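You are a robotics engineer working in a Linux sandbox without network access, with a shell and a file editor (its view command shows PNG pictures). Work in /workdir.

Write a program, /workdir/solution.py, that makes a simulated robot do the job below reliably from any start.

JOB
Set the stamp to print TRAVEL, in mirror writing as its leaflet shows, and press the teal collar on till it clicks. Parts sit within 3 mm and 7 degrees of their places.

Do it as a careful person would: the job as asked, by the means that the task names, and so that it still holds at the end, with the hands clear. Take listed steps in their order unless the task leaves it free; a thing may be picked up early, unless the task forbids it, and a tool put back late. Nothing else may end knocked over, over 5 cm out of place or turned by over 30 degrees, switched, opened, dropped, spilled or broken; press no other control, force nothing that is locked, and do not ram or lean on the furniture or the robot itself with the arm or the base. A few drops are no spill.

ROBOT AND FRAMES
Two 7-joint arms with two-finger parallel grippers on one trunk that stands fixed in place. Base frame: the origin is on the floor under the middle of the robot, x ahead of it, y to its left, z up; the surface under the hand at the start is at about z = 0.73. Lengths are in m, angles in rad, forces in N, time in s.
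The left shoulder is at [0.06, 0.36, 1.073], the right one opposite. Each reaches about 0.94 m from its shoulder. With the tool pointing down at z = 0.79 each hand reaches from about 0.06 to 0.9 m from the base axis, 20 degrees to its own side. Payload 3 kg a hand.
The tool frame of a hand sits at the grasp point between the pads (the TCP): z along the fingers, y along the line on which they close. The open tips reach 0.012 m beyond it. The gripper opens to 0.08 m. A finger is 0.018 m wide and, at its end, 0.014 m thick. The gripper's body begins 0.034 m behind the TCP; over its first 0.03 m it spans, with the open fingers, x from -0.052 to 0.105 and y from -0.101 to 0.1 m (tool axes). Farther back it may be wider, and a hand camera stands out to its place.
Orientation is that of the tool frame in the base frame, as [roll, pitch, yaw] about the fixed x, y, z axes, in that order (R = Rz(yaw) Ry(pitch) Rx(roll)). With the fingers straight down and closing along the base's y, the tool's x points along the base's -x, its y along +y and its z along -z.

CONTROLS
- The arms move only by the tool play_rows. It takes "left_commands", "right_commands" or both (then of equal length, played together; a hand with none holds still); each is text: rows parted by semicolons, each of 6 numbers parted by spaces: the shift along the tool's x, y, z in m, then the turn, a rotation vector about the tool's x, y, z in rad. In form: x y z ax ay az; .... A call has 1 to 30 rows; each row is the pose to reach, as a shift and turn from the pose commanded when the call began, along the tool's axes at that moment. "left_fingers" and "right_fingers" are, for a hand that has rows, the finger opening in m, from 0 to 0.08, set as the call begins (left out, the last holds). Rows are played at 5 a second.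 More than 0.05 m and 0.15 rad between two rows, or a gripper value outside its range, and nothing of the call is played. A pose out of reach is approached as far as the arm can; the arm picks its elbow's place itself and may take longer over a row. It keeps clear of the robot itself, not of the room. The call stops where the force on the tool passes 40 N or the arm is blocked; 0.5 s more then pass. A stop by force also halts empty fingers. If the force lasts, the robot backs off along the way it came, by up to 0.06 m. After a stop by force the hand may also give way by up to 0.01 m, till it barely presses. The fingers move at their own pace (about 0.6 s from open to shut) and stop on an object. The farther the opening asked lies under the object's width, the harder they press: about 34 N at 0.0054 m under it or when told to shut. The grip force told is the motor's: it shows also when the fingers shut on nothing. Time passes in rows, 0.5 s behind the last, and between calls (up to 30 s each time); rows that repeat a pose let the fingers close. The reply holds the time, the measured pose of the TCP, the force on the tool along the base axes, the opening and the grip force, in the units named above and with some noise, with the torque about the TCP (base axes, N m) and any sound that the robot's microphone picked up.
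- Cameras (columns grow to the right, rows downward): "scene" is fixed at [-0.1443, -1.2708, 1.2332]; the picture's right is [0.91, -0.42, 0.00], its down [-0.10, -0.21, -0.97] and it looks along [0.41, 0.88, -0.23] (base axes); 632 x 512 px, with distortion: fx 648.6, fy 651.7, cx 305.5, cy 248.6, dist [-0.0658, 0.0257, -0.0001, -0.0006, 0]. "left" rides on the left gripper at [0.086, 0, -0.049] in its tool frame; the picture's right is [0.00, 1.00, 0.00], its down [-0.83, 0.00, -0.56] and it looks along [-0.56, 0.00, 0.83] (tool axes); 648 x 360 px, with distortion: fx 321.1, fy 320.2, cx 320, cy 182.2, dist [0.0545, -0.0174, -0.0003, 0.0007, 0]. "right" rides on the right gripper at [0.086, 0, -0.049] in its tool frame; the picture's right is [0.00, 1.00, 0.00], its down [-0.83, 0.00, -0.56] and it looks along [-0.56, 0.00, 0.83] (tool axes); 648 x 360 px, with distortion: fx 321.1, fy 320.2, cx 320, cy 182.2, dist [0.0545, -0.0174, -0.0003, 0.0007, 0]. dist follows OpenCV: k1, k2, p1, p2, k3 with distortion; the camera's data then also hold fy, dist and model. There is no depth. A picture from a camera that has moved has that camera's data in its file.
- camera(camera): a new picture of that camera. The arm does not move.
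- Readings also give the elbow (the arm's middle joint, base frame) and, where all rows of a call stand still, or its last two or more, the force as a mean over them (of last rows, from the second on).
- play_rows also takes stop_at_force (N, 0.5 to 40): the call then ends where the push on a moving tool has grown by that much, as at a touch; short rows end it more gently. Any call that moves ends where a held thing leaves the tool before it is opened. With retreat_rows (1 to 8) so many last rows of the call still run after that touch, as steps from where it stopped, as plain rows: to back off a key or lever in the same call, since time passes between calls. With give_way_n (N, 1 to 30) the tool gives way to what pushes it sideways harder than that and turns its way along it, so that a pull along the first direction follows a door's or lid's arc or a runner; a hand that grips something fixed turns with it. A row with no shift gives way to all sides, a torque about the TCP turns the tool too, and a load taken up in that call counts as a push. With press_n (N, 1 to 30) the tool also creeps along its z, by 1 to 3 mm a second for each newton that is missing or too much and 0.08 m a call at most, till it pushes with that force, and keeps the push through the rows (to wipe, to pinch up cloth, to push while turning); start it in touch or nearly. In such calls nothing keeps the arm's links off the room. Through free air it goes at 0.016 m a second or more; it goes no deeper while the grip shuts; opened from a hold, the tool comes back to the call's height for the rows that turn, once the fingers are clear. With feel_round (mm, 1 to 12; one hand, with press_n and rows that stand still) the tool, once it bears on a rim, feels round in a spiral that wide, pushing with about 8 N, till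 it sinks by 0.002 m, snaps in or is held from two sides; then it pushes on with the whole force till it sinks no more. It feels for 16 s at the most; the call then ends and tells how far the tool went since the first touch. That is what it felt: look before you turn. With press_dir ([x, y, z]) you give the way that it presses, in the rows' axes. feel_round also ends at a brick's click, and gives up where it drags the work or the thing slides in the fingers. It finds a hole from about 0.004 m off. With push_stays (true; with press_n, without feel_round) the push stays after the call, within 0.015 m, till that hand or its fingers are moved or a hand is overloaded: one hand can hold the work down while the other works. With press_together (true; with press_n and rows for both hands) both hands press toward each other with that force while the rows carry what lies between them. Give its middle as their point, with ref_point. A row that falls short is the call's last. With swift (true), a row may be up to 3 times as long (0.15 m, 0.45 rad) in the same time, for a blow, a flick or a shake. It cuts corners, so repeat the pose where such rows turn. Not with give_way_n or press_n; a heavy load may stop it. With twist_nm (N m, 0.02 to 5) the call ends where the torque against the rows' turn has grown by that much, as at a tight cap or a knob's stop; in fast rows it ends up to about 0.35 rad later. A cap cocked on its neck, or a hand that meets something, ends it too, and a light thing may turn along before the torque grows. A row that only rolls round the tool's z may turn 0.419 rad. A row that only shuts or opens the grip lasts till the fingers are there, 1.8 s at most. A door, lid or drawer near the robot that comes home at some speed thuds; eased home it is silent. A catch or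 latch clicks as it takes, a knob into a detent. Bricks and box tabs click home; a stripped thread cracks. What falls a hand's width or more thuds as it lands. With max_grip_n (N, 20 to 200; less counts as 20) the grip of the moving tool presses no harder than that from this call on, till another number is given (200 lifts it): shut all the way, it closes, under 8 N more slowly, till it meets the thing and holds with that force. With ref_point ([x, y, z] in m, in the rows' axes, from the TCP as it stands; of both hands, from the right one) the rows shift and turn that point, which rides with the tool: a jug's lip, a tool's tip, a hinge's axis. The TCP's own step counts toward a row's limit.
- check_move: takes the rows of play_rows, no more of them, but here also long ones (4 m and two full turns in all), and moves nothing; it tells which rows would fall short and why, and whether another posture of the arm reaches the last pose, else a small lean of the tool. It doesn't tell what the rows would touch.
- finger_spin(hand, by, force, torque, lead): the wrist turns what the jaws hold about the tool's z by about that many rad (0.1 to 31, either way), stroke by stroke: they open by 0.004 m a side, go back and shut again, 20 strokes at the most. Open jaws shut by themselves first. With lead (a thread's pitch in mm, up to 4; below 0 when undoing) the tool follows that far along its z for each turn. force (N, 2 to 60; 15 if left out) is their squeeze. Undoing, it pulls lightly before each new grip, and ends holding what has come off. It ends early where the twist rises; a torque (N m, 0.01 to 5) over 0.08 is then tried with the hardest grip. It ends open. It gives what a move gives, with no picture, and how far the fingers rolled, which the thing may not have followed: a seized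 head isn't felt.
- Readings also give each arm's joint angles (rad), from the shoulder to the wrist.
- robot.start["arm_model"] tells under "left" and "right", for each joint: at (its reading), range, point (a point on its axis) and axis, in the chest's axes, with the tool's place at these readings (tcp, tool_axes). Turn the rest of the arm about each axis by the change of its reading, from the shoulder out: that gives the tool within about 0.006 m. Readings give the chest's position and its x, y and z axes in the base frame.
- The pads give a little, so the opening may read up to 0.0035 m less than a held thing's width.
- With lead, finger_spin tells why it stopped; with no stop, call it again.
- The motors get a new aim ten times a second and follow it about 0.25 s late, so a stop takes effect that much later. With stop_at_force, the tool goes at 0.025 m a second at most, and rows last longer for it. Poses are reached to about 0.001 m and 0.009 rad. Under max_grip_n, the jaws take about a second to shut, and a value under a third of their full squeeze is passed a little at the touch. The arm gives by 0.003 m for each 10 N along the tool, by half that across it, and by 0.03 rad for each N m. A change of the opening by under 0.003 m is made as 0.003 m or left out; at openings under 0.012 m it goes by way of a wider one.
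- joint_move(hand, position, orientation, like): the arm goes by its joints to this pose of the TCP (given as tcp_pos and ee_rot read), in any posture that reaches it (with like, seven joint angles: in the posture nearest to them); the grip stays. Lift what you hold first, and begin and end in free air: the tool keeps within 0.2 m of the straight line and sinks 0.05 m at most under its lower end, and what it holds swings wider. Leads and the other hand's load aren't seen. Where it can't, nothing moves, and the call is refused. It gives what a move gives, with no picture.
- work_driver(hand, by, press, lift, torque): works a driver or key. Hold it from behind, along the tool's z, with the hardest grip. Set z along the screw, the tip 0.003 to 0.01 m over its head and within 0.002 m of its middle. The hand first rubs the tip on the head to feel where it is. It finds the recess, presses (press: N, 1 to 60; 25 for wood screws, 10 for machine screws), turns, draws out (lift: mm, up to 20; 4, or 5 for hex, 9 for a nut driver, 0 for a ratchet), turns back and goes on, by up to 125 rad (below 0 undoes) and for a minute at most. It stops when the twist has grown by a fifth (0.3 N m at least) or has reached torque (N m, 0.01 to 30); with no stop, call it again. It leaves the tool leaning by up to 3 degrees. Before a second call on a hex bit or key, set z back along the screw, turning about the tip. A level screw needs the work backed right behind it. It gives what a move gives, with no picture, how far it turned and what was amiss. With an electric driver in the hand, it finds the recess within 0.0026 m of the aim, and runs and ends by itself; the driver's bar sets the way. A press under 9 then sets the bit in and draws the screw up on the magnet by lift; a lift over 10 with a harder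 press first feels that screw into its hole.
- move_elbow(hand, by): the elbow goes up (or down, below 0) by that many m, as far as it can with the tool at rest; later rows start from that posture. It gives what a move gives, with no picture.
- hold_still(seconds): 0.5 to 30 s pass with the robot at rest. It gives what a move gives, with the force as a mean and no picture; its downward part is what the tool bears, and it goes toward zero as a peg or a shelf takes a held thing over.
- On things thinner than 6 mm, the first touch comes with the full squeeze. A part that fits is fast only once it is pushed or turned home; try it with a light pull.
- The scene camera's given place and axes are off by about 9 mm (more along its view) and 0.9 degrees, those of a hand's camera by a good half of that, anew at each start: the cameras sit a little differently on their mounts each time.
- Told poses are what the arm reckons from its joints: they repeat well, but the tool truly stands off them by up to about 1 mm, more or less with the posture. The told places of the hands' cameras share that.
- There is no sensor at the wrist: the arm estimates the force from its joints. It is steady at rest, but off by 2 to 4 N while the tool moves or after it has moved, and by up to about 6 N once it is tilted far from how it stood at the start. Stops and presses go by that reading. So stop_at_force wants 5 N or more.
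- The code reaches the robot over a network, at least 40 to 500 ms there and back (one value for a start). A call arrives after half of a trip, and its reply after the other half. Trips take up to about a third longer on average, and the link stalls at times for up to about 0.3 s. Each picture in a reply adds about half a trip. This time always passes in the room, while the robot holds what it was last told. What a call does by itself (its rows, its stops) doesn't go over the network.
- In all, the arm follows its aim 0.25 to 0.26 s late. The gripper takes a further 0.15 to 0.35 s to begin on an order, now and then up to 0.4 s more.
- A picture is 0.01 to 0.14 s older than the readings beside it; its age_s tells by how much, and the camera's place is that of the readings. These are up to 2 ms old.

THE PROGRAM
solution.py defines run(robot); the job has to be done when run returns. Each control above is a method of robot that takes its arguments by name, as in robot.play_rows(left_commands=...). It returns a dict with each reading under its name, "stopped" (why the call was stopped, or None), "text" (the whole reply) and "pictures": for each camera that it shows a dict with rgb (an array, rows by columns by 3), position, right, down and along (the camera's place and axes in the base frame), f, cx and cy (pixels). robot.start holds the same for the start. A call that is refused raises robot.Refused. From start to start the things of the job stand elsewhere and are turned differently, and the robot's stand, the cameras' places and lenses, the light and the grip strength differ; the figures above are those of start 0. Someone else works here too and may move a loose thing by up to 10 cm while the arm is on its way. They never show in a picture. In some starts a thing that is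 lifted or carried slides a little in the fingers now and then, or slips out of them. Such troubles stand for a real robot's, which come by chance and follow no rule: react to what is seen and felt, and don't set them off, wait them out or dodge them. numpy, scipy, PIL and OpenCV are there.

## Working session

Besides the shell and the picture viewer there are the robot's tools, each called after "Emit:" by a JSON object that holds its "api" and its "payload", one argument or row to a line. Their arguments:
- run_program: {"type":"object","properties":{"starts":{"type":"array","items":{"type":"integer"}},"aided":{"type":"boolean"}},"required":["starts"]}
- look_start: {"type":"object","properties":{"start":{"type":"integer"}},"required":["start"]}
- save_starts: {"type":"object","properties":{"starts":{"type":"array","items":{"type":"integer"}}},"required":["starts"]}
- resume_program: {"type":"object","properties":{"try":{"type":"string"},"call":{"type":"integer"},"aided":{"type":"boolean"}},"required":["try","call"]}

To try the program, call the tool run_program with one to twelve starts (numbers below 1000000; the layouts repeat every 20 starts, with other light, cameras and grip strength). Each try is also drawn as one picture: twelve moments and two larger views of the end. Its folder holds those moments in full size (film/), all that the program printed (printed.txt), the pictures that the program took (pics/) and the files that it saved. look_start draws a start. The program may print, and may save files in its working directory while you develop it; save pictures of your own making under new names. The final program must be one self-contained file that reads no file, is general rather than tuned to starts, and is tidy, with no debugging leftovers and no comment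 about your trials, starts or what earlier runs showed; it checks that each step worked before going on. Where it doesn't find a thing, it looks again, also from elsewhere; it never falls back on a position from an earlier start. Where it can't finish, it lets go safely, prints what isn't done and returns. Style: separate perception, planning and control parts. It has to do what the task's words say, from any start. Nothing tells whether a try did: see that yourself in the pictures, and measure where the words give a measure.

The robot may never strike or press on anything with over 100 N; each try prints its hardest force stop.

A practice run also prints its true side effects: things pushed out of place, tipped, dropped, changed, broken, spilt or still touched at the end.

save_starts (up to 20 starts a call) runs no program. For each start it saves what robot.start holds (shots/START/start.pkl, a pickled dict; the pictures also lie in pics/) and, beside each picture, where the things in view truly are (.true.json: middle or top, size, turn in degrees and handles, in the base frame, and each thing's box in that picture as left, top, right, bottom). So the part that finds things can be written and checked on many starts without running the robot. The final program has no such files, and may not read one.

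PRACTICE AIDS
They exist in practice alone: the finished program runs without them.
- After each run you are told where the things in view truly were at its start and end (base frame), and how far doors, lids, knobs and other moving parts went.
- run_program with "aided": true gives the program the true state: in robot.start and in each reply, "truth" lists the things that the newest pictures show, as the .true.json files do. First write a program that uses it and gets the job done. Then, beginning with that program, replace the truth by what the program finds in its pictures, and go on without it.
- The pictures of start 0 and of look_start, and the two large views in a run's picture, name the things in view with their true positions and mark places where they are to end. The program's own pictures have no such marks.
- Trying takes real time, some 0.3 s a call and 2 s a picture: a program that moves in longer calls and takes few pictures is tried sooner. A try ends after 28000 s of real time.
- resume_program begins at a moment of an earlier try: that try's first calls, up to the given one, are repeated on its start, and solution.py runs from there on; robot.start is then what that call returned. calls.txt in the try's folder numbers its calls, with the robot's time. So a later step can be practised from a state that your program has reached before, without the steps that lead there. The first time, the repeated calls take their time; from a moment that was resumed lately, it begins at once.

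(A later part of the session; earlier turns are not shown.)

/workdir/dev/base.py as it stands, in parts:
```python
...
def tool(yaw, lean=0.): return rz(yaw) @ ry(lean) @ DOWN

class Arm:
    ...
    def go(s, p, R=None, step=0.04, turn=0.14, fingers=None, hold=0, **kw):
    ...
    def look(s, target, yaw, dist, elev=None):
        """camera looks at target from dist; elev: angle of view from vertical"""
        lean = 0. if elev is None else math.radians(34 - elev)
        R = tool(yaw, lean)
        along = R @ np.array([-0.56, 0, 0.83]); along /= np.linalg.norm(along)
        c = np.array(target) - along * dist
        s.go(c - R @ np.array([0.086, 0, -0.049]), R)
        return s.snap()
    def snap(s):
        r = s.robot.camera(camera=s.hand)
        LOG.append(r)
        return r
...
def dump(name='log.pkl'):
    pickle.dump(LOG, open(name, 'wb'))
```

View /workdir/tmp/a.png

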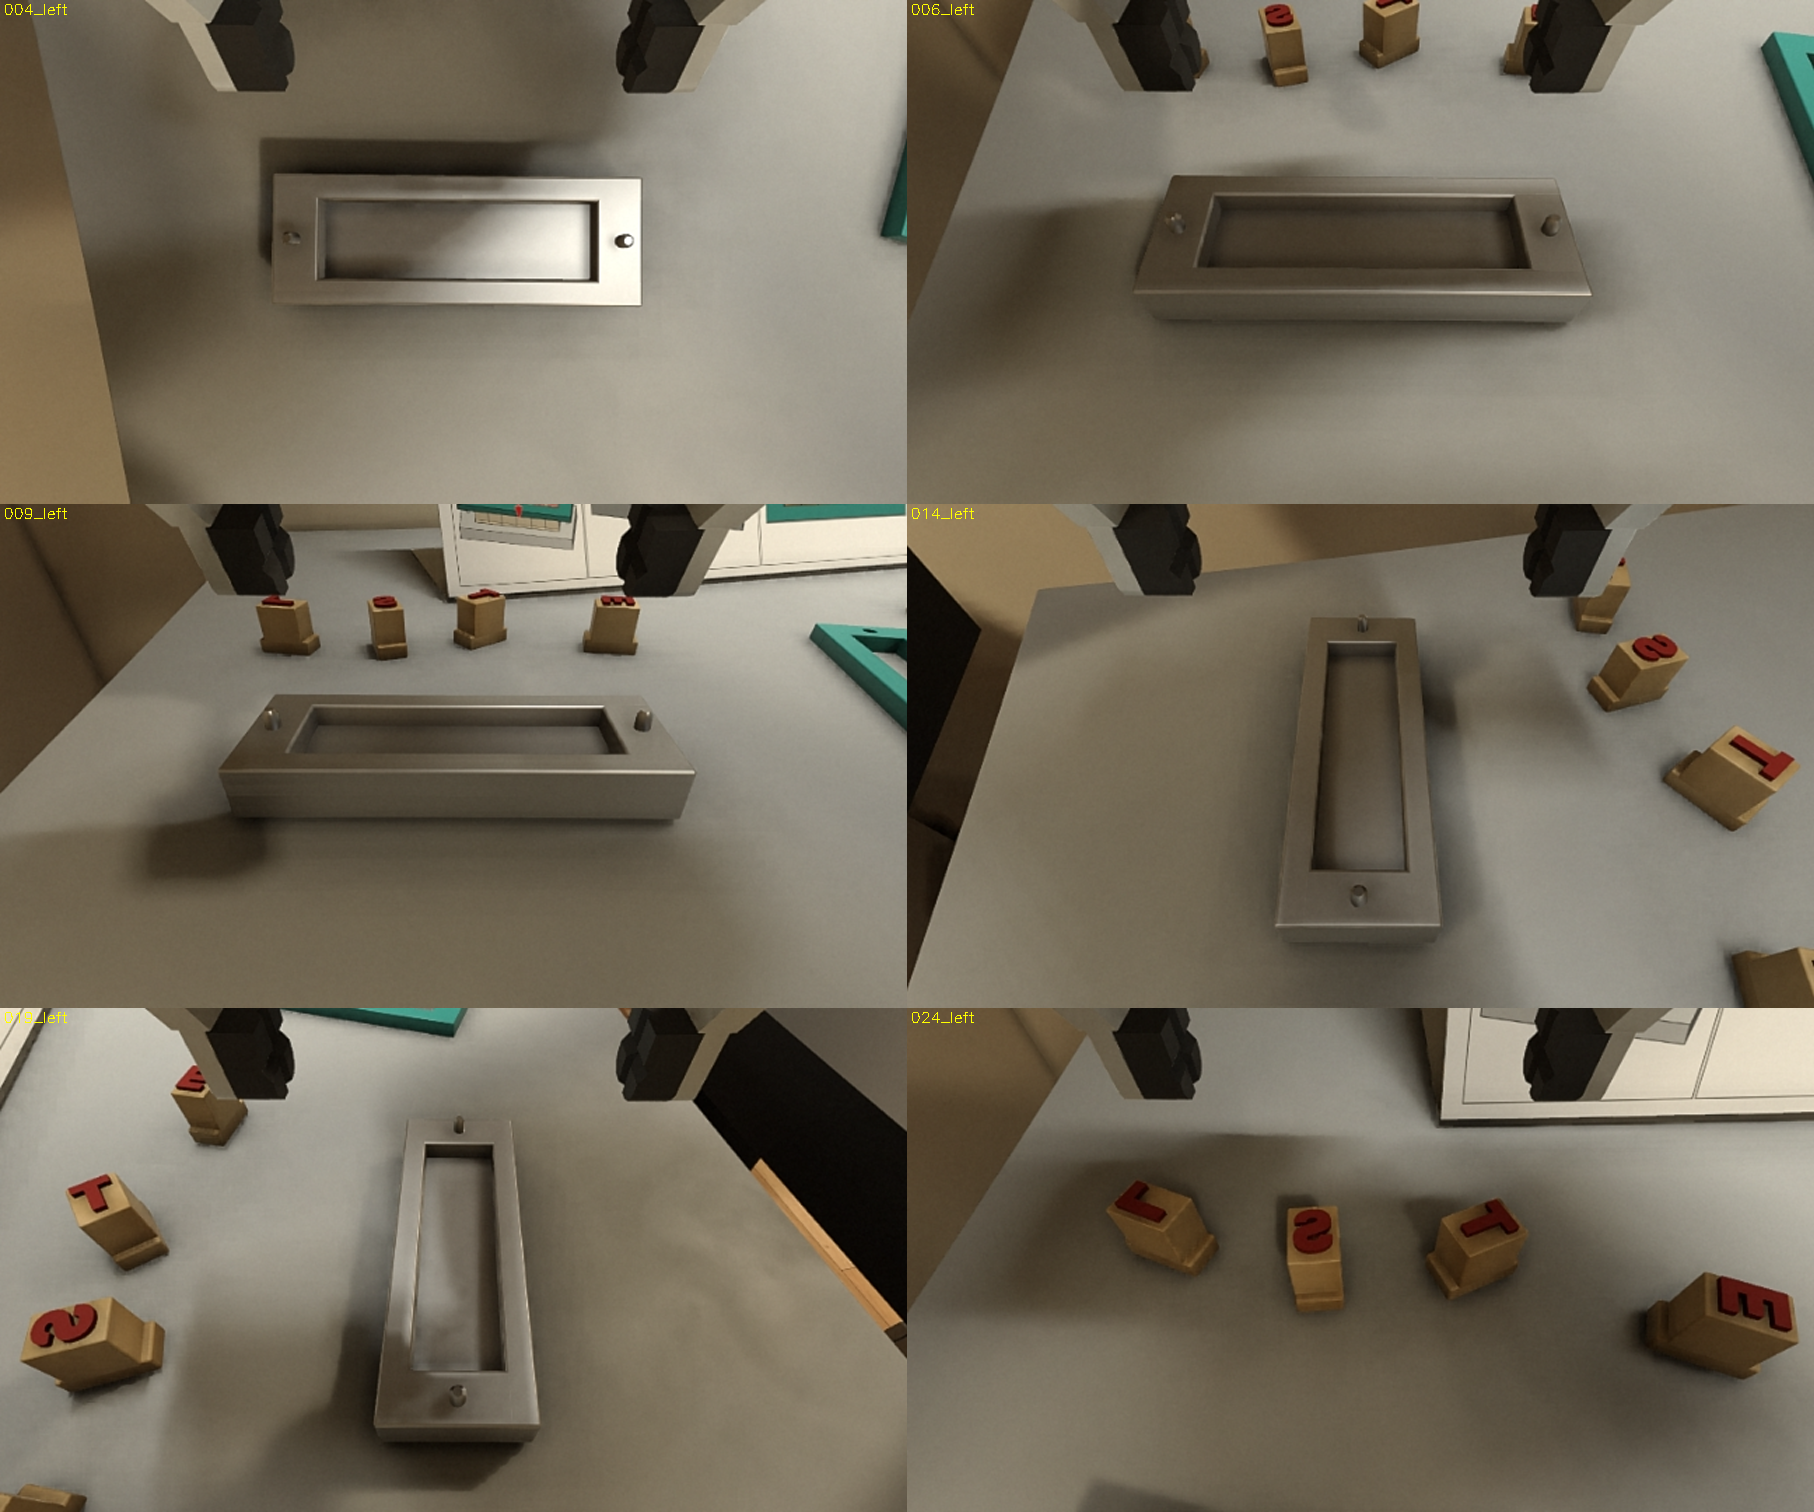

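View /workdir/tmp/b.png

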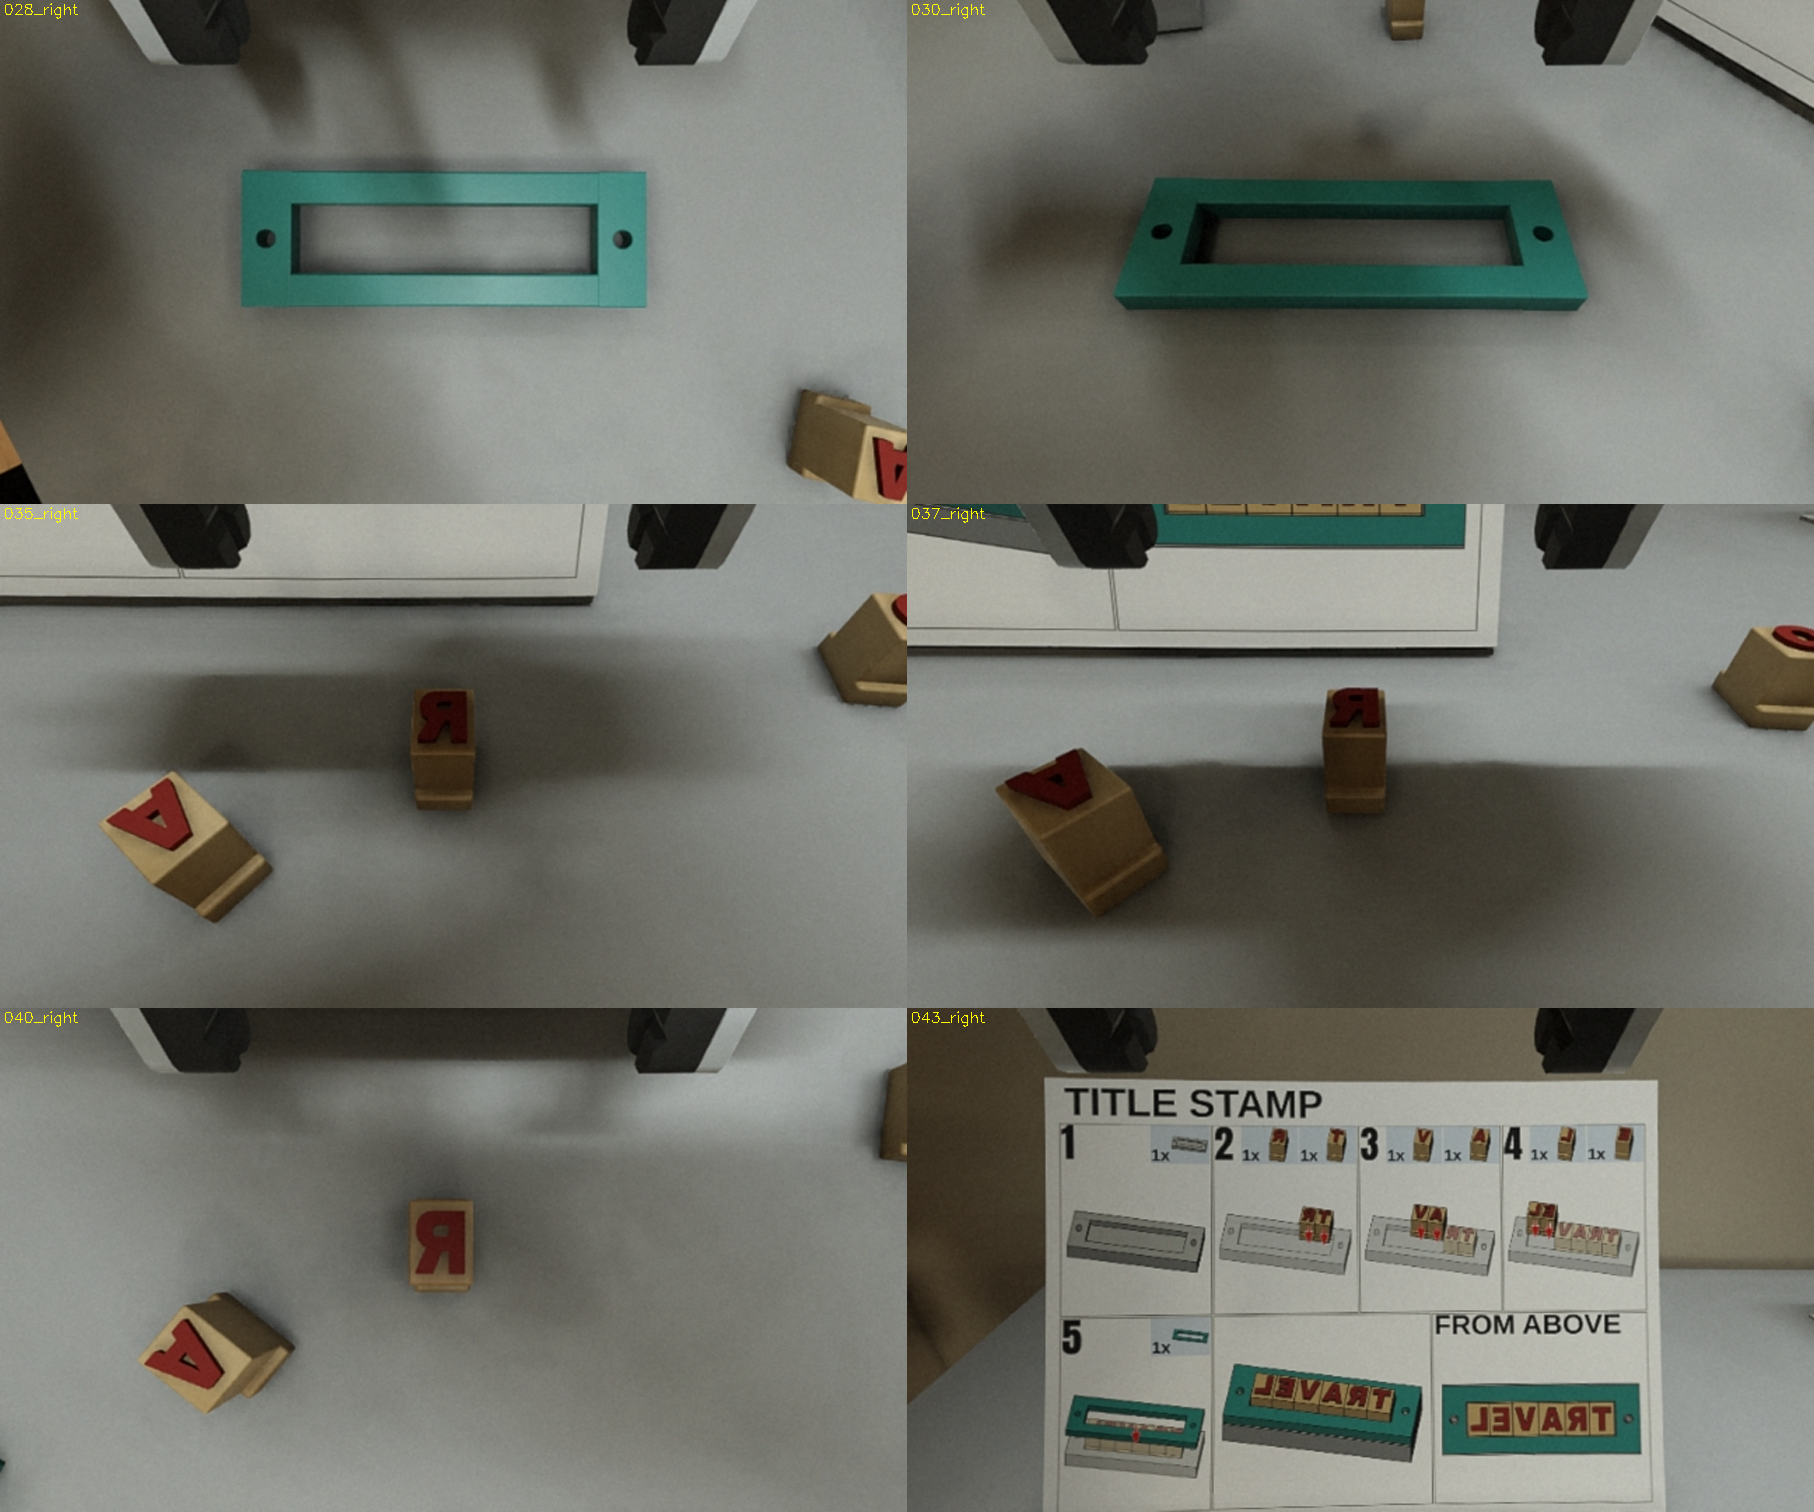

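View /workdir/tmp/c.png

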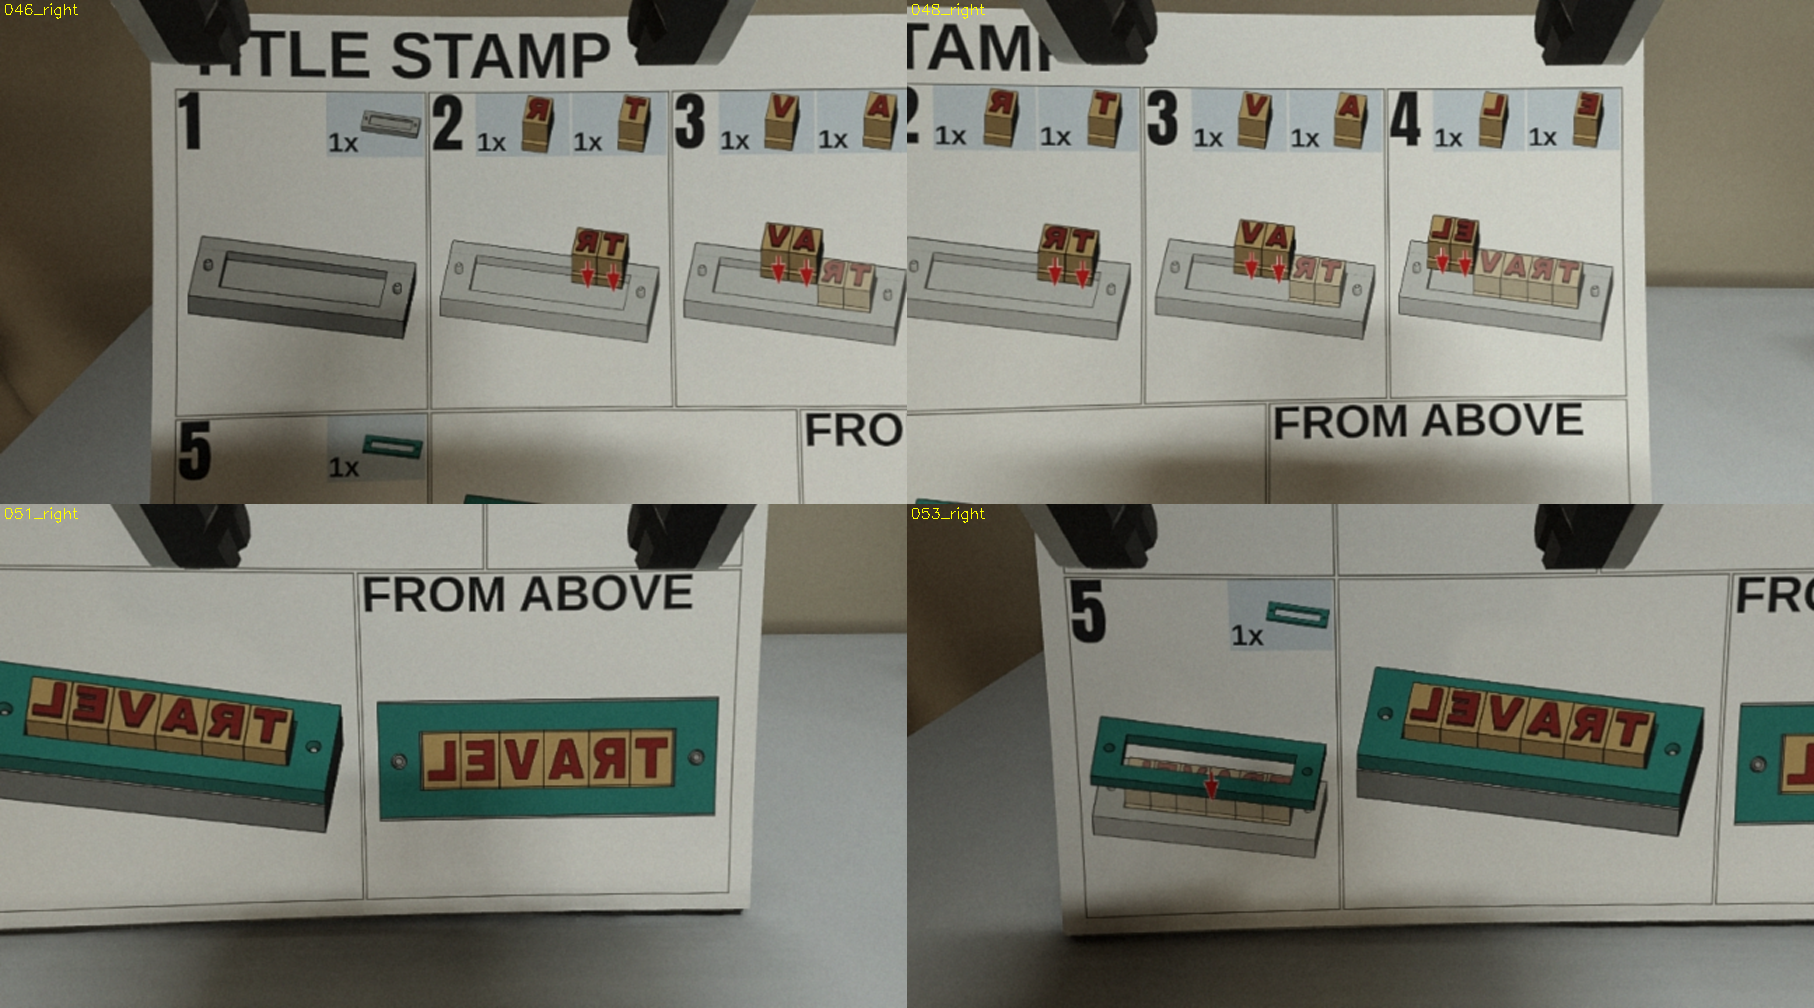

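```bash
cd /workdir; cat > tmp/mount.py <<'E'
import pickle,numpy as np
from scipy.spatial.transform import Rotation as Rot
np.set_printoptions(precision=4,suppress=True,linewidth=200)
for s in range(0,20,3):
    st=pickle.load(open(f'shots/{s}/start.pkl','rb'))
    for h in ['left','right']:
        p=st['pictures'][h];R=Rot.from_euler('xyz',st[h+'_ee_rot']).as_matrix();t=np.array(st[h+'_tcp_pos'])
        print(s,h,R.T@(p['position']-t),R.T@p['right'],R.T@p['along'],p['f'],p['fy'],p['cx'],p['cy'],p['dist'],p['rgb'].shape)
    p=st['pictures']['scene'];print('   ',p['position'],p['f'],p['rgb'].shape, np.array(st['arm_model']['left']['point'][0]),np.array(st['arm_model']['right']['point'][0]))
L=pickle.load(open('runs/002_start0/log.pkl','rb'))
print(L[0].keys(), L[0]['pictures']['left'].keys())
E
python3 tmp/mount.py
```

```text
0 left [ 0.0863 -0.0003 -0.0485] [ 0.0021  1.     -0.0017] [-0.5623  0.0025  0.827 ] 321.1 320.2 320.0 182.2 [ 0.0545 -0.0174 -0.0003  0.0007  0.    ] (360, 648, 3)
0 right [ 0.0848 -0.0024 -0.0493] [ 0.0018  1.     -0.0014] [-0.5606  0.0022  0.828 ] 321.1 320.2 320.0 182.2 [ 0.0545 -0.0174 -0.0003  0.0007  0.    ] (360, 648, 3)
    [-0.1443 -1.2708  1.2332] 648.6 (512, 632, 3) [0.06 0.36 0.  ] [ 0.06 -0.36  0.  ]
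3 left [ 0.0864 -0.0004 -0.0489] [-0.0004  1.     -0.0006] [-0.5627  0.0002  0.8266] 321.1 320.2 320.0 182.2 [ 0.0545 -0.0174 -0.0003  0.0007  0.    ] (360, 648, 3)
3 right [ 0.0848 -0.0022 -0.0494] [ 0.0005  1.     -0.0006] [-0.563   0.0009  0.8264] 321.1 320.2 320.0 182.2 [ 0.0545 -0.0174 -0.0003  0.0007  0.    ] (360, 648, 3)
    [ 0.1987 -0.0376  1.7533] 532.1 (512, 632, 3) [0.06 0.36 0.  ] [ 0.06 -0.36  0.  ]
6 left [ 0.0863 -0.0003 -0.049 ] [-0.0009  1.     -0.0005] [-0.5621 -0.0001  0.827 ] 321.1 320.2 320.0 182.2 [ 0.0545 -0.0174 -0.0003  0.0007  0.    ] (360, 648, 3)
6 right [ 0.0847 -0.0024 -0.0494] [0.0001 1.     0.001 ] [-0.5624 -0.0008  0.8269] 321.1 320.2 320.0 182.2 [ 0.0545 -0.0174 -0.0003  0.0007  0.    ] (360, 648, 3)
    [ 0.3083 -0.7109  1.0763] 604.4 (512, 632, 3) [0.06 0.36 0.  ] [ 0.06 -0.36  0.  ]
9 left [ 0.0861 -0.0005 -0.0488] [-0.0003  1.      0.0021] [-0.5626 -0.0019  0.8268] 321.1 320.2 320.0 182.2 [ 0.0545 -0.0174 -0.0003  0.0007  0.    ] (360, 648, 3)
9 right [ 0.0849 -0.0027 -0.0488] [0.0001 1.     0.0011] [-0.5631 -0.0009  0.8264] 321.1 320.2 320.0 182.2 [ 0.0545 -0.0174 -0.0003  0.0007  0.    ] (360, 648, 3)
    [ 0.0731 -0.6813  1.0858] 648.6 (512, 632, 3) [0.06 0.36 0.  ] [ 0.06 -0.36  0.  ]
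12 left [ 0.0869 -0.0004 -0.0485] [ 0.     1.    -0.002] [-0.5633  0.0016  0.8262] 321.1 320.2 320.0 182.2 [ 0.0545 -0.0174 -0.0003  0.0007  0.    ] (360, 648, 3)
12 right [ 0.085  -0.0025 -0.0492] [ 0.0008  1.     -0.0013] [-0.5636  0.0015  0.826 ] 321.1 320.2 320.0 182.2 [ 0.0545 -0.0174 -0.0003  0.0007  0.    ] (360, 648, 3)
    [ 0.2134 -0.4903  1.0221] 625.5 (512, 632, 3) [0.06 0.36 0.  ] [ 0.06 -0.36  0.  ]
15 left [ 0.0866 -0.0005 -0.0487] [-0.0011  1.      0.0012] [-0.5604 -0.0016  0.8282] 321.1 320.2 320.0 182.2 [ 0.0545 -0.0174 -0.0003  0.0007  0.    ] (360, 648, 3)
15 right [ 0.0848 -0.0026 -0.0493] [-0.0006  1.      0.001 ] [-0.5605 -0.0011  0.8282] 321.1 320.2 320.0 182.2 [ 0.0545 -0.0174 -0.0003  0.0007  0.    ] (360, 648, 3)
    [ 0.2058 -0.6978  1.1981] 600.8 (512, 632, 3) [0.06 0.36 0.  ] [ 0.06 -0.36  0.  ]
18 left [ 0.0864 -0.0004 -0.0492] [0.0001 1.     0.001 ] [-0.5603 -0.0008  0.8282] 321.1 320.2 320.0 182.2 [ 0.0545 -0.0174 -0.0003  0.0007  0.    ] (360, 648, 3)
18 right [ 0.0848 -0.0024 -0.0493] [-0.0005  1.     -0.0007] [-0.5612  0.0004  0.8277] 321.1 320.2 320.0 182.2 [ 0.0545 -0.0174 -0.0003  0.0007  0.    ] (360, 648, 3)
    [-0.032  -0.2344  1.6183] 567.2 (512, 632, 3) [0.06 0.36 0.  ] [ 0.06 -0.36  0.  ]
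dict_keys(['stopped', 'text', 'taken', 'truth', 'pictures']) dict_keys(['position', 'right', 'down', 'along', 'f', 'cx', 'cy', 'fy', 'dist', 'model', 'age_s', 'rgb'])
```

View /workdir/runs/002_start0/film.png

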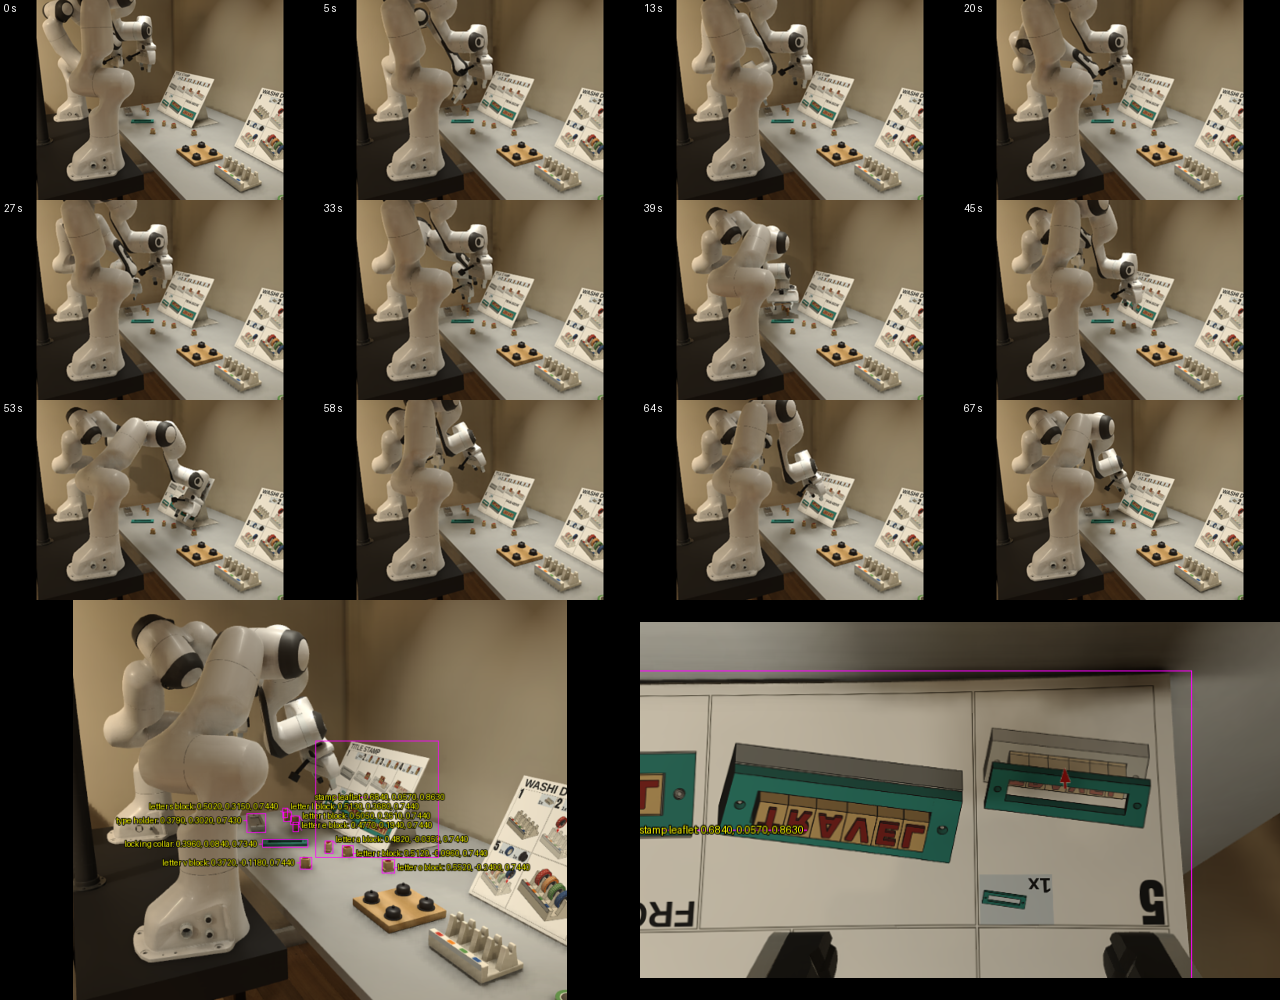

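```bash
cd /workdir; cat > dev/e2.py <<'E'
def cam_tool(r, hand):
    p = r['pictures'][hand]
    return np.array(p['position']), np.c_[p['right'], p['down'], p['along']]
def run(robot):
    np.set_printoptions(precision=4, suppress=True, linewidth=200)
    L, R = Arm(robot, 'left'), Arm(robot, 'right')
    rad = math.radians
    L.go([0.3, 0.5, 1.05])
    R.go([0.42, -0.02, 0.85])
    for i in range(4):
        r = R.snap(); print(cam_tool(r, 'right')[0], Rot.from_matrix(cam_tool(r, 'right')[1]).as_euler('xyz'), r['pictures']['right']['age_s'])
        r = robot.hold_still(seconds=0.5); print(r['right_tcp_pos'], r['right_ee_rot'], r['right_joint angles'], r['right_ft_force'])
    print(r['text'])
    p0 = R.p.copy()
    for k in range(3):
        for d in [1, 2, 3, 4, 5, 4, 3, 2, 1, 0]:
            p = p0.copy(); p[k] += d * 0.0003
            R.go(p)
    for d in [1, 2, 3, 4, 5, 4, 3, 2, 1, 0]:
        R.go(p0, tool(d * 0.003))
    for w in [0.08, 0.05, 0.035, 0.022, 0.0]:
        R.go(p0, fingers=w, hold=4); R.snap()
    R.go(p0, fingers=0.08, hold=4)
    T = {t['name']: t for t in robot.start['truth']}
    for n in 'rav':
        t = T['letter %s block' % n]; c = np.array(t['centre']); c[2] = 0.757
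        R.go(R.p + [0, 0, 0.04])
        R.look(c, rad(0), 0.125, 10)
        R.look(c, rad(60), 0.125, 34)
        R.look(c, rad(-60), 0.125, 34)
    t = T['letter o block']; c = np.array(t['centre']); c[2] = 0.757
    R.go(R.p + [0, 0, 0.04])
    R.look(c, rad(0), 0.125, 10)
    R.look(c, rad(-60), 0.125, 34)
    R.go([0.35, -0.3, 1.0], tool(0))
    for n in 'etsl':
        t = T['letter %s block' % n]; c = np.array(t['centre']); c[2] = 0.757
        L.look(c, rad(0), 0.125, 10)
        L.look(c, rad(50), 0.125, 34)
        L.look(c, rad(-60), 0.125, 34)
        L.go(L.p + [0, 0, 0.04])
    h = np.array([0.379, 0.302, 0.745])
    L.look(h, rad(-100), 0.14, 45)
    L.look(h, rad(-165), 0.14, 45)
    dump()
E
cat dev/base.py dev/e2.py > solution.py
```

```text
(no output)
```

Emit:
{"api": "run_program", "payload": {
  "starts": [0],
  "aided": true
}}

```text
start 0: the program ran to its end; ended at 170 s after 120 calls; force stops 0; side effects: none; picture: runs/003_start0/film.png
truly, at the start (base frame, m): type holder middle [0.379, 0.302, 0.743], turned 78.0 degrees; letter l block middle [0.513, 0.368, 0.744], turned 157.0 degrees; letter e block middle [0.477, 0.194, 0.744], turned -22.0 degrees; letter v block middle [0.372, -0.118, 0.744], turned 53.0 degrees; letter a block middle [0.482, -0.035, 0.744], turned 141.0 degrees; letter r block middle [0.512, -0.096, 0.744], turned -90.0 degrees; letter t block middle [0.505, 0.261, 0.744], turned -155.0 degrees; locking collar middle [0.396, 0.084, 0.734], turned -27.0 degrees; letter s block middle [0.502, 0.315, 0.744], turned -85.0 degrees; stamp leaflet middle [0.683, 0.057, 0.863], turned -89.0 degrees; letter o block middle [0.552, -0.24, 0.744], turned -96.0 degrees
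truly, at the end (base frame, m): type holder middle [0.379, 0.302, 0.743], turned 78.0 degrees; letter l block middle [0.513, 0.368, 0.744], turned 157.0 degrees; letter e block middle [0.477, 0.194, 0.744], turned -22.0 degrees; letter v block middle [0.372, -0.118, 0.744], turned 53.0 degrees; letter a block middle [0.482, -0.035, 0.744], turned 141.0 degrees; letter r block middle [0.512, -0.096, 0.744], turned -90.0 degrees; letter t block middle [0.505, 0.261, 0.744], turned -155.0 degrees; locking collar middle [0.396, 0.084, 0.734], turned -27.0 degrees; letter s block middle [0.502, 0.315, 0.744], turned -85.0 degrees; tape hub middle [0.4, -0.403, 0.757], turned -90.0 degrees; tape hub middle [0.484, -0.403, 0.757], turned -90.0 degrees; tape hub middle [0.4, -0.487, 0.757], turned -90.0 degrees; hub block middle [0.442, -0.445, 0.739], turned -90.0 degrees; letter o block middle [0.552, -0.24, 0.744], turned -96.0 degrees; tape hub middle [0.484, -0.487, 0.757], turned -90.0 degrees; stamp leaflet middle [0.683, 0.057, 0.863], turned -89.0 degrees
ght t 112.4 to [ 0.56   -0.2539  0.8116] err [-0.5  0.3  0.6] [ 0.0028  0.0011 -0.0054] F [1.5, 0.3, -2.2] w 0.08 stop None []
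right t 115.5 to [ 0.35 -0.3   1.  ] err [ 0.1  0.  -0.1] [-0.0016 -0.002   0.0016] F [0.8, 1.3, -4.0] w 0.08 stop None []
left t 119.5 to [0.5139 0.194  0.8004] err [1.2 0.1 0.7] [ 0.0004 -0.0019  0.0014] F [-0.7, 1.2, -2.7] w 0.08 stop None []
left t 122.3 to [0.4873 0.2063 0.8116] err [ 0.5 -0.4  1.8] [-0.0028 -0.0049  0.0039] F [0.0, 0.2, -0.4] w 0.08 stop None []
left t 127.2 to [0.485  0.1801 0.8116] err [ 0.5 -0.2 -0. ] [-0.0017  0.0009  0.0016] F [0.1, 1.7, 0.8] w 0.08 stop None []
left t 129.0 to [0.485  0.1801 0.8516] err [ 0.5  0.  -0.2] [-0.0034 -0.0001  0.0016] F [0.8, 1.1, -1.7] w 0.08 stop None []
left t 131.8 to [0.5419 0.261  0.8004] err [ 0.4  0.2 -0.5] [-0.0015  0.0001 -0.0009] F [0.6, -1.5, -1.9] w 0.08 stop None []
left t 134.6 to [0.5153 0.2733 0.8116] err [ 0.6 -0.2  0.4] [-0.0051 -0.003   0.0039] F [0.4, 0.1, -0.2] w 0.08 stop None []
left t 138.8 to [0.513  0.2471 0.8116] err [ 0.1 -0.3  0.1] [ 0.0029  0.001  -0.0034] F [0.6, 0.0, -0.7] w 0.08 stop None []
left t 140.6 to [0.513  0.2471 0.8516] err [ 0.6 -0.1 -0.4] [0.0038 0.0015 0.0006] F [0.2, 0.4, -2.9] w 0.08 stop None []
left t 143.3 to [0.5389 0.315  0.8004] err [-0.1 -0.5 -0.1] [ 0.0033 -0.0039  0.0021] F [-0.1, 0.9, -0.3] w 0.08 stop None []
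left t 146.1 to [0.5123 0.3273 0.8116] err [ 0.2 -0.5  0.5] [ 0.0005 -0.0025  0.0049] F [1.1, -0.8, -1.0] w 0.08 stop None []
left t 150.3 to [0.51   0.3011 0.8116] err [ 0.2 -0.5  0.1] [ 0.0044 -0.0016 -0.0034] F [0.1, 2.7, -0.8] w 0.08 stop None []
left t 152.1 to [0.51   0.3011 0.8516] err [-0.1 -0.3 -0.2] [0.0034 0.0001 0.0016] F [1.1, 1.1, -2.4] w 0.08 stop None []
left t 154.8 to [0.5499 0.368  0.8004] err [ 0.5 -0.2  0. ] [-0.0015  0.0051  0.0022] F [-1.2, 0.6, -1.5] w 0.08 stop None []
left t 157.6 to [0.5233 0.3803 0.8116] err [-0.  -0.5  0.5] [-0.0038 -0.0015  0.0029] F [-0.8, 1.1, -1.3] w 0.08 stop None []
left t 161.8 to [0.521  0.3541 0.8116] err [ 0.5 -0.5  0.4] [ 0.0028 -0.0048 -0.0014] F [-1.2, 1.3, -0.5] w 0.08 stop None []
left t 163.7 to [0.521  0.3541 0.8516] err [-0.5 -0.7 -0.5] [ 0.0028 -0.0048  0.0036] F [-0.2, -1.1, -1.5] w 0.08 stop None []
left t 165.8 to [0.3799 0.3072 0.8123] err [ 0.2 -0.9 -0.1] [-0.0028 -0.0041  0.0006] F [1.7, -0.1, -1.4] w 0.08 stop None []
left t 169.0 to [0.3841 0.3034 0.8123] err [ 0.3 -0.6 -0.1] [-0.001  -0.0023 -0.0015] F [1.7, 1.5, -0.6] w 0.08 stop None []
```

```bash
cd /workdir; head -75 runs/003_start0/printed.txt | cut -c1-150 | sed 's/stop None..*//; s/ w 0.08//'; ls runs/003_start0/pics/*.png | xargs -n1 basename | tr '\n' ' '
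```

```text
left t 1.3 to [0.3  0.5  1.05] err [-0.2 -0.3 -1.1] [ 0.0012 -0.004   0.0002] F [0.1, 0.8, -0.4] 
right t 3.5 to [ 0.42 -0.02  0.85] err [-0.1 -0.3 -0.1] [-0.002  0.     0.   ] F [-2.0, -0.5, -1.0] 
[ 0.3353 -0.0223  0.8995] [ 2.5476 -0.0039  1.567 ] 0.021
[0.4201, -0.0204, 0.8503] [3.14, -0.002, 3.136] [0.7, 0.244, 0.052, 2.417, -0.021, 0.48, 0.775] [-3.2, -1.1, -1.4]
[ 0.3352 -0.0222  0.8996] [ 2.5476 -0.0038  1.5668] 0.028
[0.4201, -0.0204, 0.8503] [3.14, -0.002, 3.136] [0.7, 0.244, 0.052, 2.417, -0.021, 0.48, 0.775] [-3.1, -1.0, -1.2]
[ 0.3352 -0.0222  0.8996] [ 2.5476 -0.0038  1.5667] 0.036
[0.4201, -0.0204, 0.8503] [3.14, -0.002, 3.136] [0.7, 0.244, 0.052, 2.417, -0.021, 0.48, 0.775] [-3.2, -0.9, -1.3]
[ 0.3352 -0.0222  0.8996] [ 2.5476 -0.0038  1.5668] 0.044
[0.4201, -0.0204, 0.8503] [3.14, -0.002, 3.136] [0.7, 0.244, 0.052, 2.417, -0.021, 0.48, 0.775] [-3.0, -1.1, -1.2]
time_s: 11.2
left_tcp_pos: [0.3005, 0.4997, 1.0496]
left_ee_rot: [-3.141, 0.0, -3.141]
left_ft_force: [-0.4, 1.2, 0.1]
left_mean force: [-0.42, 1.19, 0.08]
left_wrist_torque: [-0.12, 0.02, 0.04]
left_grip_width: 0.08
left_gripper_force: 0.1
left_joint angles: [-0.489, -0.895, -0.037, 2.878, -0.031, 1.159, -0.499]
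left_elbow: [-0.1142, 0.271, 1.335]
right_tcp_pos: [0.4201, -0.0204, 0.8503]
right_ee_rot: [3.14, -0.002, 3.136]
right_ft_force: [-3.0, -1.1, -1.2]
right_mean force: [-3.16, -1.01, -1.27]
right_wrist_torque: [0.05, -0.4, 0.11]
right_grip_width: 0.08
right_gripper_force: 0.1
right_joint angles: [0.7, 0.244, 0.052, 2.417, -0.021, 0.48, 0.775]
right_elbow: [0.177, -0.2559, 1.3599]
chest position: [-0.0002, 0.0001, 1.0728]
chest axes: [[1.0, 0.0, 0.0], [0.0, 1.0, 0.0], [0.0, 0.0, 1.0]]
right t 12.2 to [ 0.4203 -0.02    0.85  ] err [-0.2 -0.4  0.3] [-0.002 -0.001 -0.002] F [-3.2, -1.0, -1.2] 
right t 13.3 to [ 0.4206 -0.02    0.85  ] err [-0.5 -0.4  0.3] [-0.002 -0.001 -0.002] F [-3.2, -1.0, -1.3] 
right t 14.4 to [ 0.4209 -0.02    0.85  ] err [-0.8 -0.4  0.3] [-0.002 -0.001 -0.002] F [-3.1, -0.9, -1.3] 
right t 15.5 to [ 0.4212 -0.02    0.85  ] err [-0.2 -0.7  0.1] [-0.002 -0.001 -0.002] F [-2.2, -0.7, -1.6] 
right t 16.6 to [ 0.4215 -0.02    0.85  ] err [-0.2  0.2 -0.1] [-0.002 -0.001 -0.002] F [-1.9, -1.1, -2.3] 
right t 17.6 to [ 0.4212 -0.02    0.85  ] err [ 0.2  0.3 -0.1] [-0.002 -0.001 -0.002] F [-2.0, -1.0, -2.2] 
right t 18.7 to [ 0.4209 -0.02    0.85  ] err [-0.7 -0.2  0.2] [-0.002 -0.001 -0.002] F [-1.5, 0.7, -2.0] 
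right t 19.8 to [ 0.4206 -0.02    0.85  ] err [ 0.1 -0.2 -0.1] [-0.002 -0.001 -0.002] F [-1.6, 0.5, -1.2] 
right t 20.9 to [ 0.4203 -0.02    0.85  ] err [ 0.2 -0.2 -0.1] [-0.002 -0.001 -0.002] F [-1.5, 0.4, -1.3] 
right t 21.9 to [ 0.42 -0.02  0.85] err [-0.3  0.5  0. ] [-0.002 -0.001 -0.002] F [-1.1, 0.9, -1.3] 
right t 22.9 to [ 0.42   -0.0197  0.85  ] err [-0.3  0.1 -0.1] [-0.002 -0.001 -0.002] F [-1.1, 0.7, -1.4] 
right t 24.0 to [ 0.42   -0.0194  0.85  ] err [-0.3 -0.2 -0.1] [-0.002 -0.001 -0.002] F [-1.0, 0.9, -1.4] 
right t 25.1 to [ 0.42   -0.0191  0.85  ] err [-0.3 -0.5 -0.1] [-0.002 -0.001 -0.002] F [-1.1, 0.9, -1.3] 
right t 26.1 to [ 0.42   -0.0188  0.85  ] err [ 0.2 -0.1 -0.3] [-0.002 -0.001 -0.002] F [-1.9, -0.5, -0.9] 
right t 27.1 to [ 0.42   -0.0185  0.85  ] err [ 0.3 -0.4 -0.2] [-0.002 -0.001 -0.002] F [-1.8, -0.6, -0.8] 
right t 28.2 to [ 0.42   -0.0188  0.85  ] err [ 0.3 -0.1 -0.2] [-0.002 -0.001 -0.002] F [-1.9, -0.5, -0.9] 
right t 29.2 to [ 0.42   -0.0191  0.85  ] err [ 0.3  0.1 -0.2] [-0.002 -0.001 -0.002] F [-2.0, -0.6, -1.0] 
right t 30.3 to [ 0.42   -0.0194  0.85  ] err [-0.2 -0.4 -0.2] [-0.002 -0.001 -0.002] F [-1.1, 0.4, -1.6] 
right t 31.3 to [ 0.42   -0.0197  0.85  ] err [-0.3 -0.2 -0.3] [-0.002 -0.001 -0.002] F [-0.9, 0.3, -1.5] 
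right t 32.4 to [ 0.42 -0.02  0.85] err [-0.3  0.2 -0.3] [-0.002 -0.001 -0.002] F [-1.1, 0.1, -1.5] 
right t 33.4 to [ 0.42   -0.02    0.8503] err [-0.3  0.1 -0.6] [-0.002 -0.001 -0.002] F [-1.0, 0.4, -1.6] 
right t 34.5 to [ 0.42   -0.02    0.8506] err [-0.1  0.2  0.5] [-0.002 -0.001 -0.002] F [-0.4, -0.7, -1.8] 
right t 35.5 to [ 0.42   -0.02    0.8509] err [-0.2  0.1  0.1] [-0.002 -0.001 -0.002] F [-0.5, -0.7, -1.9] 
right t 36.6 to [ 0.42   -0.02    0.8512] err [-0.2  0.1 -0.2] [-0.002 -0.001 -0.002] F [-0.5, -0.6, -1.9] 
right t 37.6 to [ 0.42   -0.02    0.8515] err [-0.2  0.1 -0.5] [-0.002 -0.001 -0.002] F [-0.5, -0.7, -1.8] 
right t 38.7 to [ 0.42   -0.02    0.8512] err [-0.2  0.1 -0.2] [-0.002 -0.001 -0.002] F [-0.5, -0.7, -1.9] 
right t 39.7 to [ 0.42   -0.02    0.8509] err [-0.2  0.1  0.1] [-0.002 -0.001 -0.002] F [-0.5, -0.7, -1.7] 
right t 40.8 to [ 0.42   -0.02    0.8506] err [-0.2  0.1  0.4] [-0.002 -0.001 -0.002] F [-0.5, -0.6, -1.8] 
right t 41.8 to [ 0.42   -0.02    0.8503] err [-0.1  0.3 -0.3] [-0.002 -0.001 -0.002] F [-0.7, -0.8, -1.3] 
right t 42.9 to [ 0.42 -0.02  0.85] err [-0.1  0.3  0.2] [-0.002 -0.001 -0.002] F [-0.6, -0.7, -1.4] 
right t 44.0 to [ 0.42 -0.02  0.85] err [-0.1  0.4  0.1] [0.0016 0.002  0.0006] F [0.3, 0.0, -1.7] 
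right t 45.0 to [ 0.42 -0.02  0.85] err [-0.1  0.3  0.1] [ 0.0016  0.002  -0.0024] F [0.4, 0.1, -1.7] 
right t 46.1 to [ 0.42 -0.02  0.85] err [-0.1  0.4  0.1] [0.0016 0.002  0.0036] F [-0.2, 0.5, -1.1] 
right t 47.1 to [ 0.42 -0.02  0.85] err [-0.1  0.3  0.1] [0.0016 0.002  0.0006] F [-0.1, 0.5, -1.1] 
right t 48.2 to [ 0.42 -0.02  0.85] err [-0.1  0.3  0.1] [ 0.0016  0.002  -0.0024] F [0.0, 0.4, -1.1] 
right t 49.2 to [ 0.42 -0.02  0.85] err [-0.1  0.3  0.1] [0.0016 0.002  0.0006] F [-0.2, 0.4, -1.1] 
right t 50.3 to [ 0.42 -0.02  0.85] err [-0.1  0.3  0.1] [0.0016 0.002  0.0036] F [-0.1, 0.5, -1.1] 
right t 51.4 to [ 0.42 -0.02  0.85] err [-0.1  0.3  0.1] [ 0.0016  0.002  -0.0024] F [-0.4, 1.0, -2.8] 
right t 52.4 to [ 0.42 -0.02  0.85] err [-0.1  0.3  0.1] [0.0016 0.002  0.0006] F [-0.4, 0.9, -2.8] 
right t 53.5 to [ 0.42 -0.02  0.85] err [-0.1  0.3  0.1] [0.0016 0.002  0.0036] F [-0.4, 1.1, -2.8] 
right t 55.3 to [ 0.42 -0.02  0.85] err [-0.1  0.3  0.1] [0.0016 0.002  0.0036] F [-0.4, 1.1, -2.8] 
right t 58.0 to [ 0.42 -0.02  0.85] err [-0.1  0.3  0.1] [0.0016 0.002  0.0036] F [-0.3, 1.0, -3.0] w 0.0499 
right t 60.8 to [ 0.42 -0.02  0.85] err [-0.1  0.3  0.1] [0.0016 0.002  0.0036] F [-0.3, 0.8, -2.8] w 0.035 
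right t 63.6 to [ 0.42 -0.02  0.85] err [-0.1  0.3  0.1] [0.0016 0.002  0.0036] F [-0.3, 1.0, -2.9] w 0.0221 
000_left.png 000_right.png 000_scene.png 003_right.png 006_right.png 008_right.png 010_right.png 062_right.png 064_right.png 067_right.png 069_right.png 072_right.png 077_right.png 079_right.png 082_right.png 085_right.png 088_right.png 090_right.png 094_right.png 097_right.png 099_right.png 103_right.png 106_right.png 110_left.png 112_left.png 115_left.png 118_left.png 121_left.png 123_left.png 127_left.png 129_left.png 131_left.png 135_left.png 137_left.png 140_left.png 143_left.png 145_left.png 
```

```bash
cd /workdir; python3 - <<'E'
import cv2,numpy as np
P='runs/003_start0/pics/'
row=[]
for n in ['062','064','067','069','072']:
    a=cv2.imread(P+n+'_right.png')[::-1,::-1][:80,60:560]
    row.append(cv2.resize(np.clip(a*1.8,0,255).astype('u1'),None,fx=1.6,fy=1.6,interpolation=cv2.INTER_CUBIC))
A=np.vstack(row)
ims=[]
for n in ['077_right','085_right','094_right','103_right','110_left','118_left','127_left','135_left']:
    a=cv2.imread(P+n+'.png')[::-1,::-1][178-60:178+60,324-60:324+60]
    ims.append(cv2.resize(a,(200,200),interpolation=cv2.INTER_CUBIC))
B=np.vstack([np.hstack(ims[:4]),np.hstack(ims[4:])])
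a=cv2.imread(P+'145_left.png')[::-1,::-1][60:300]
B=np.vstack([B,cv2.resize(a,(800,240))])
cv2.imwrite('tmp/a.png',np.hstack([A,B]))
E
```

```text
(no output)
```

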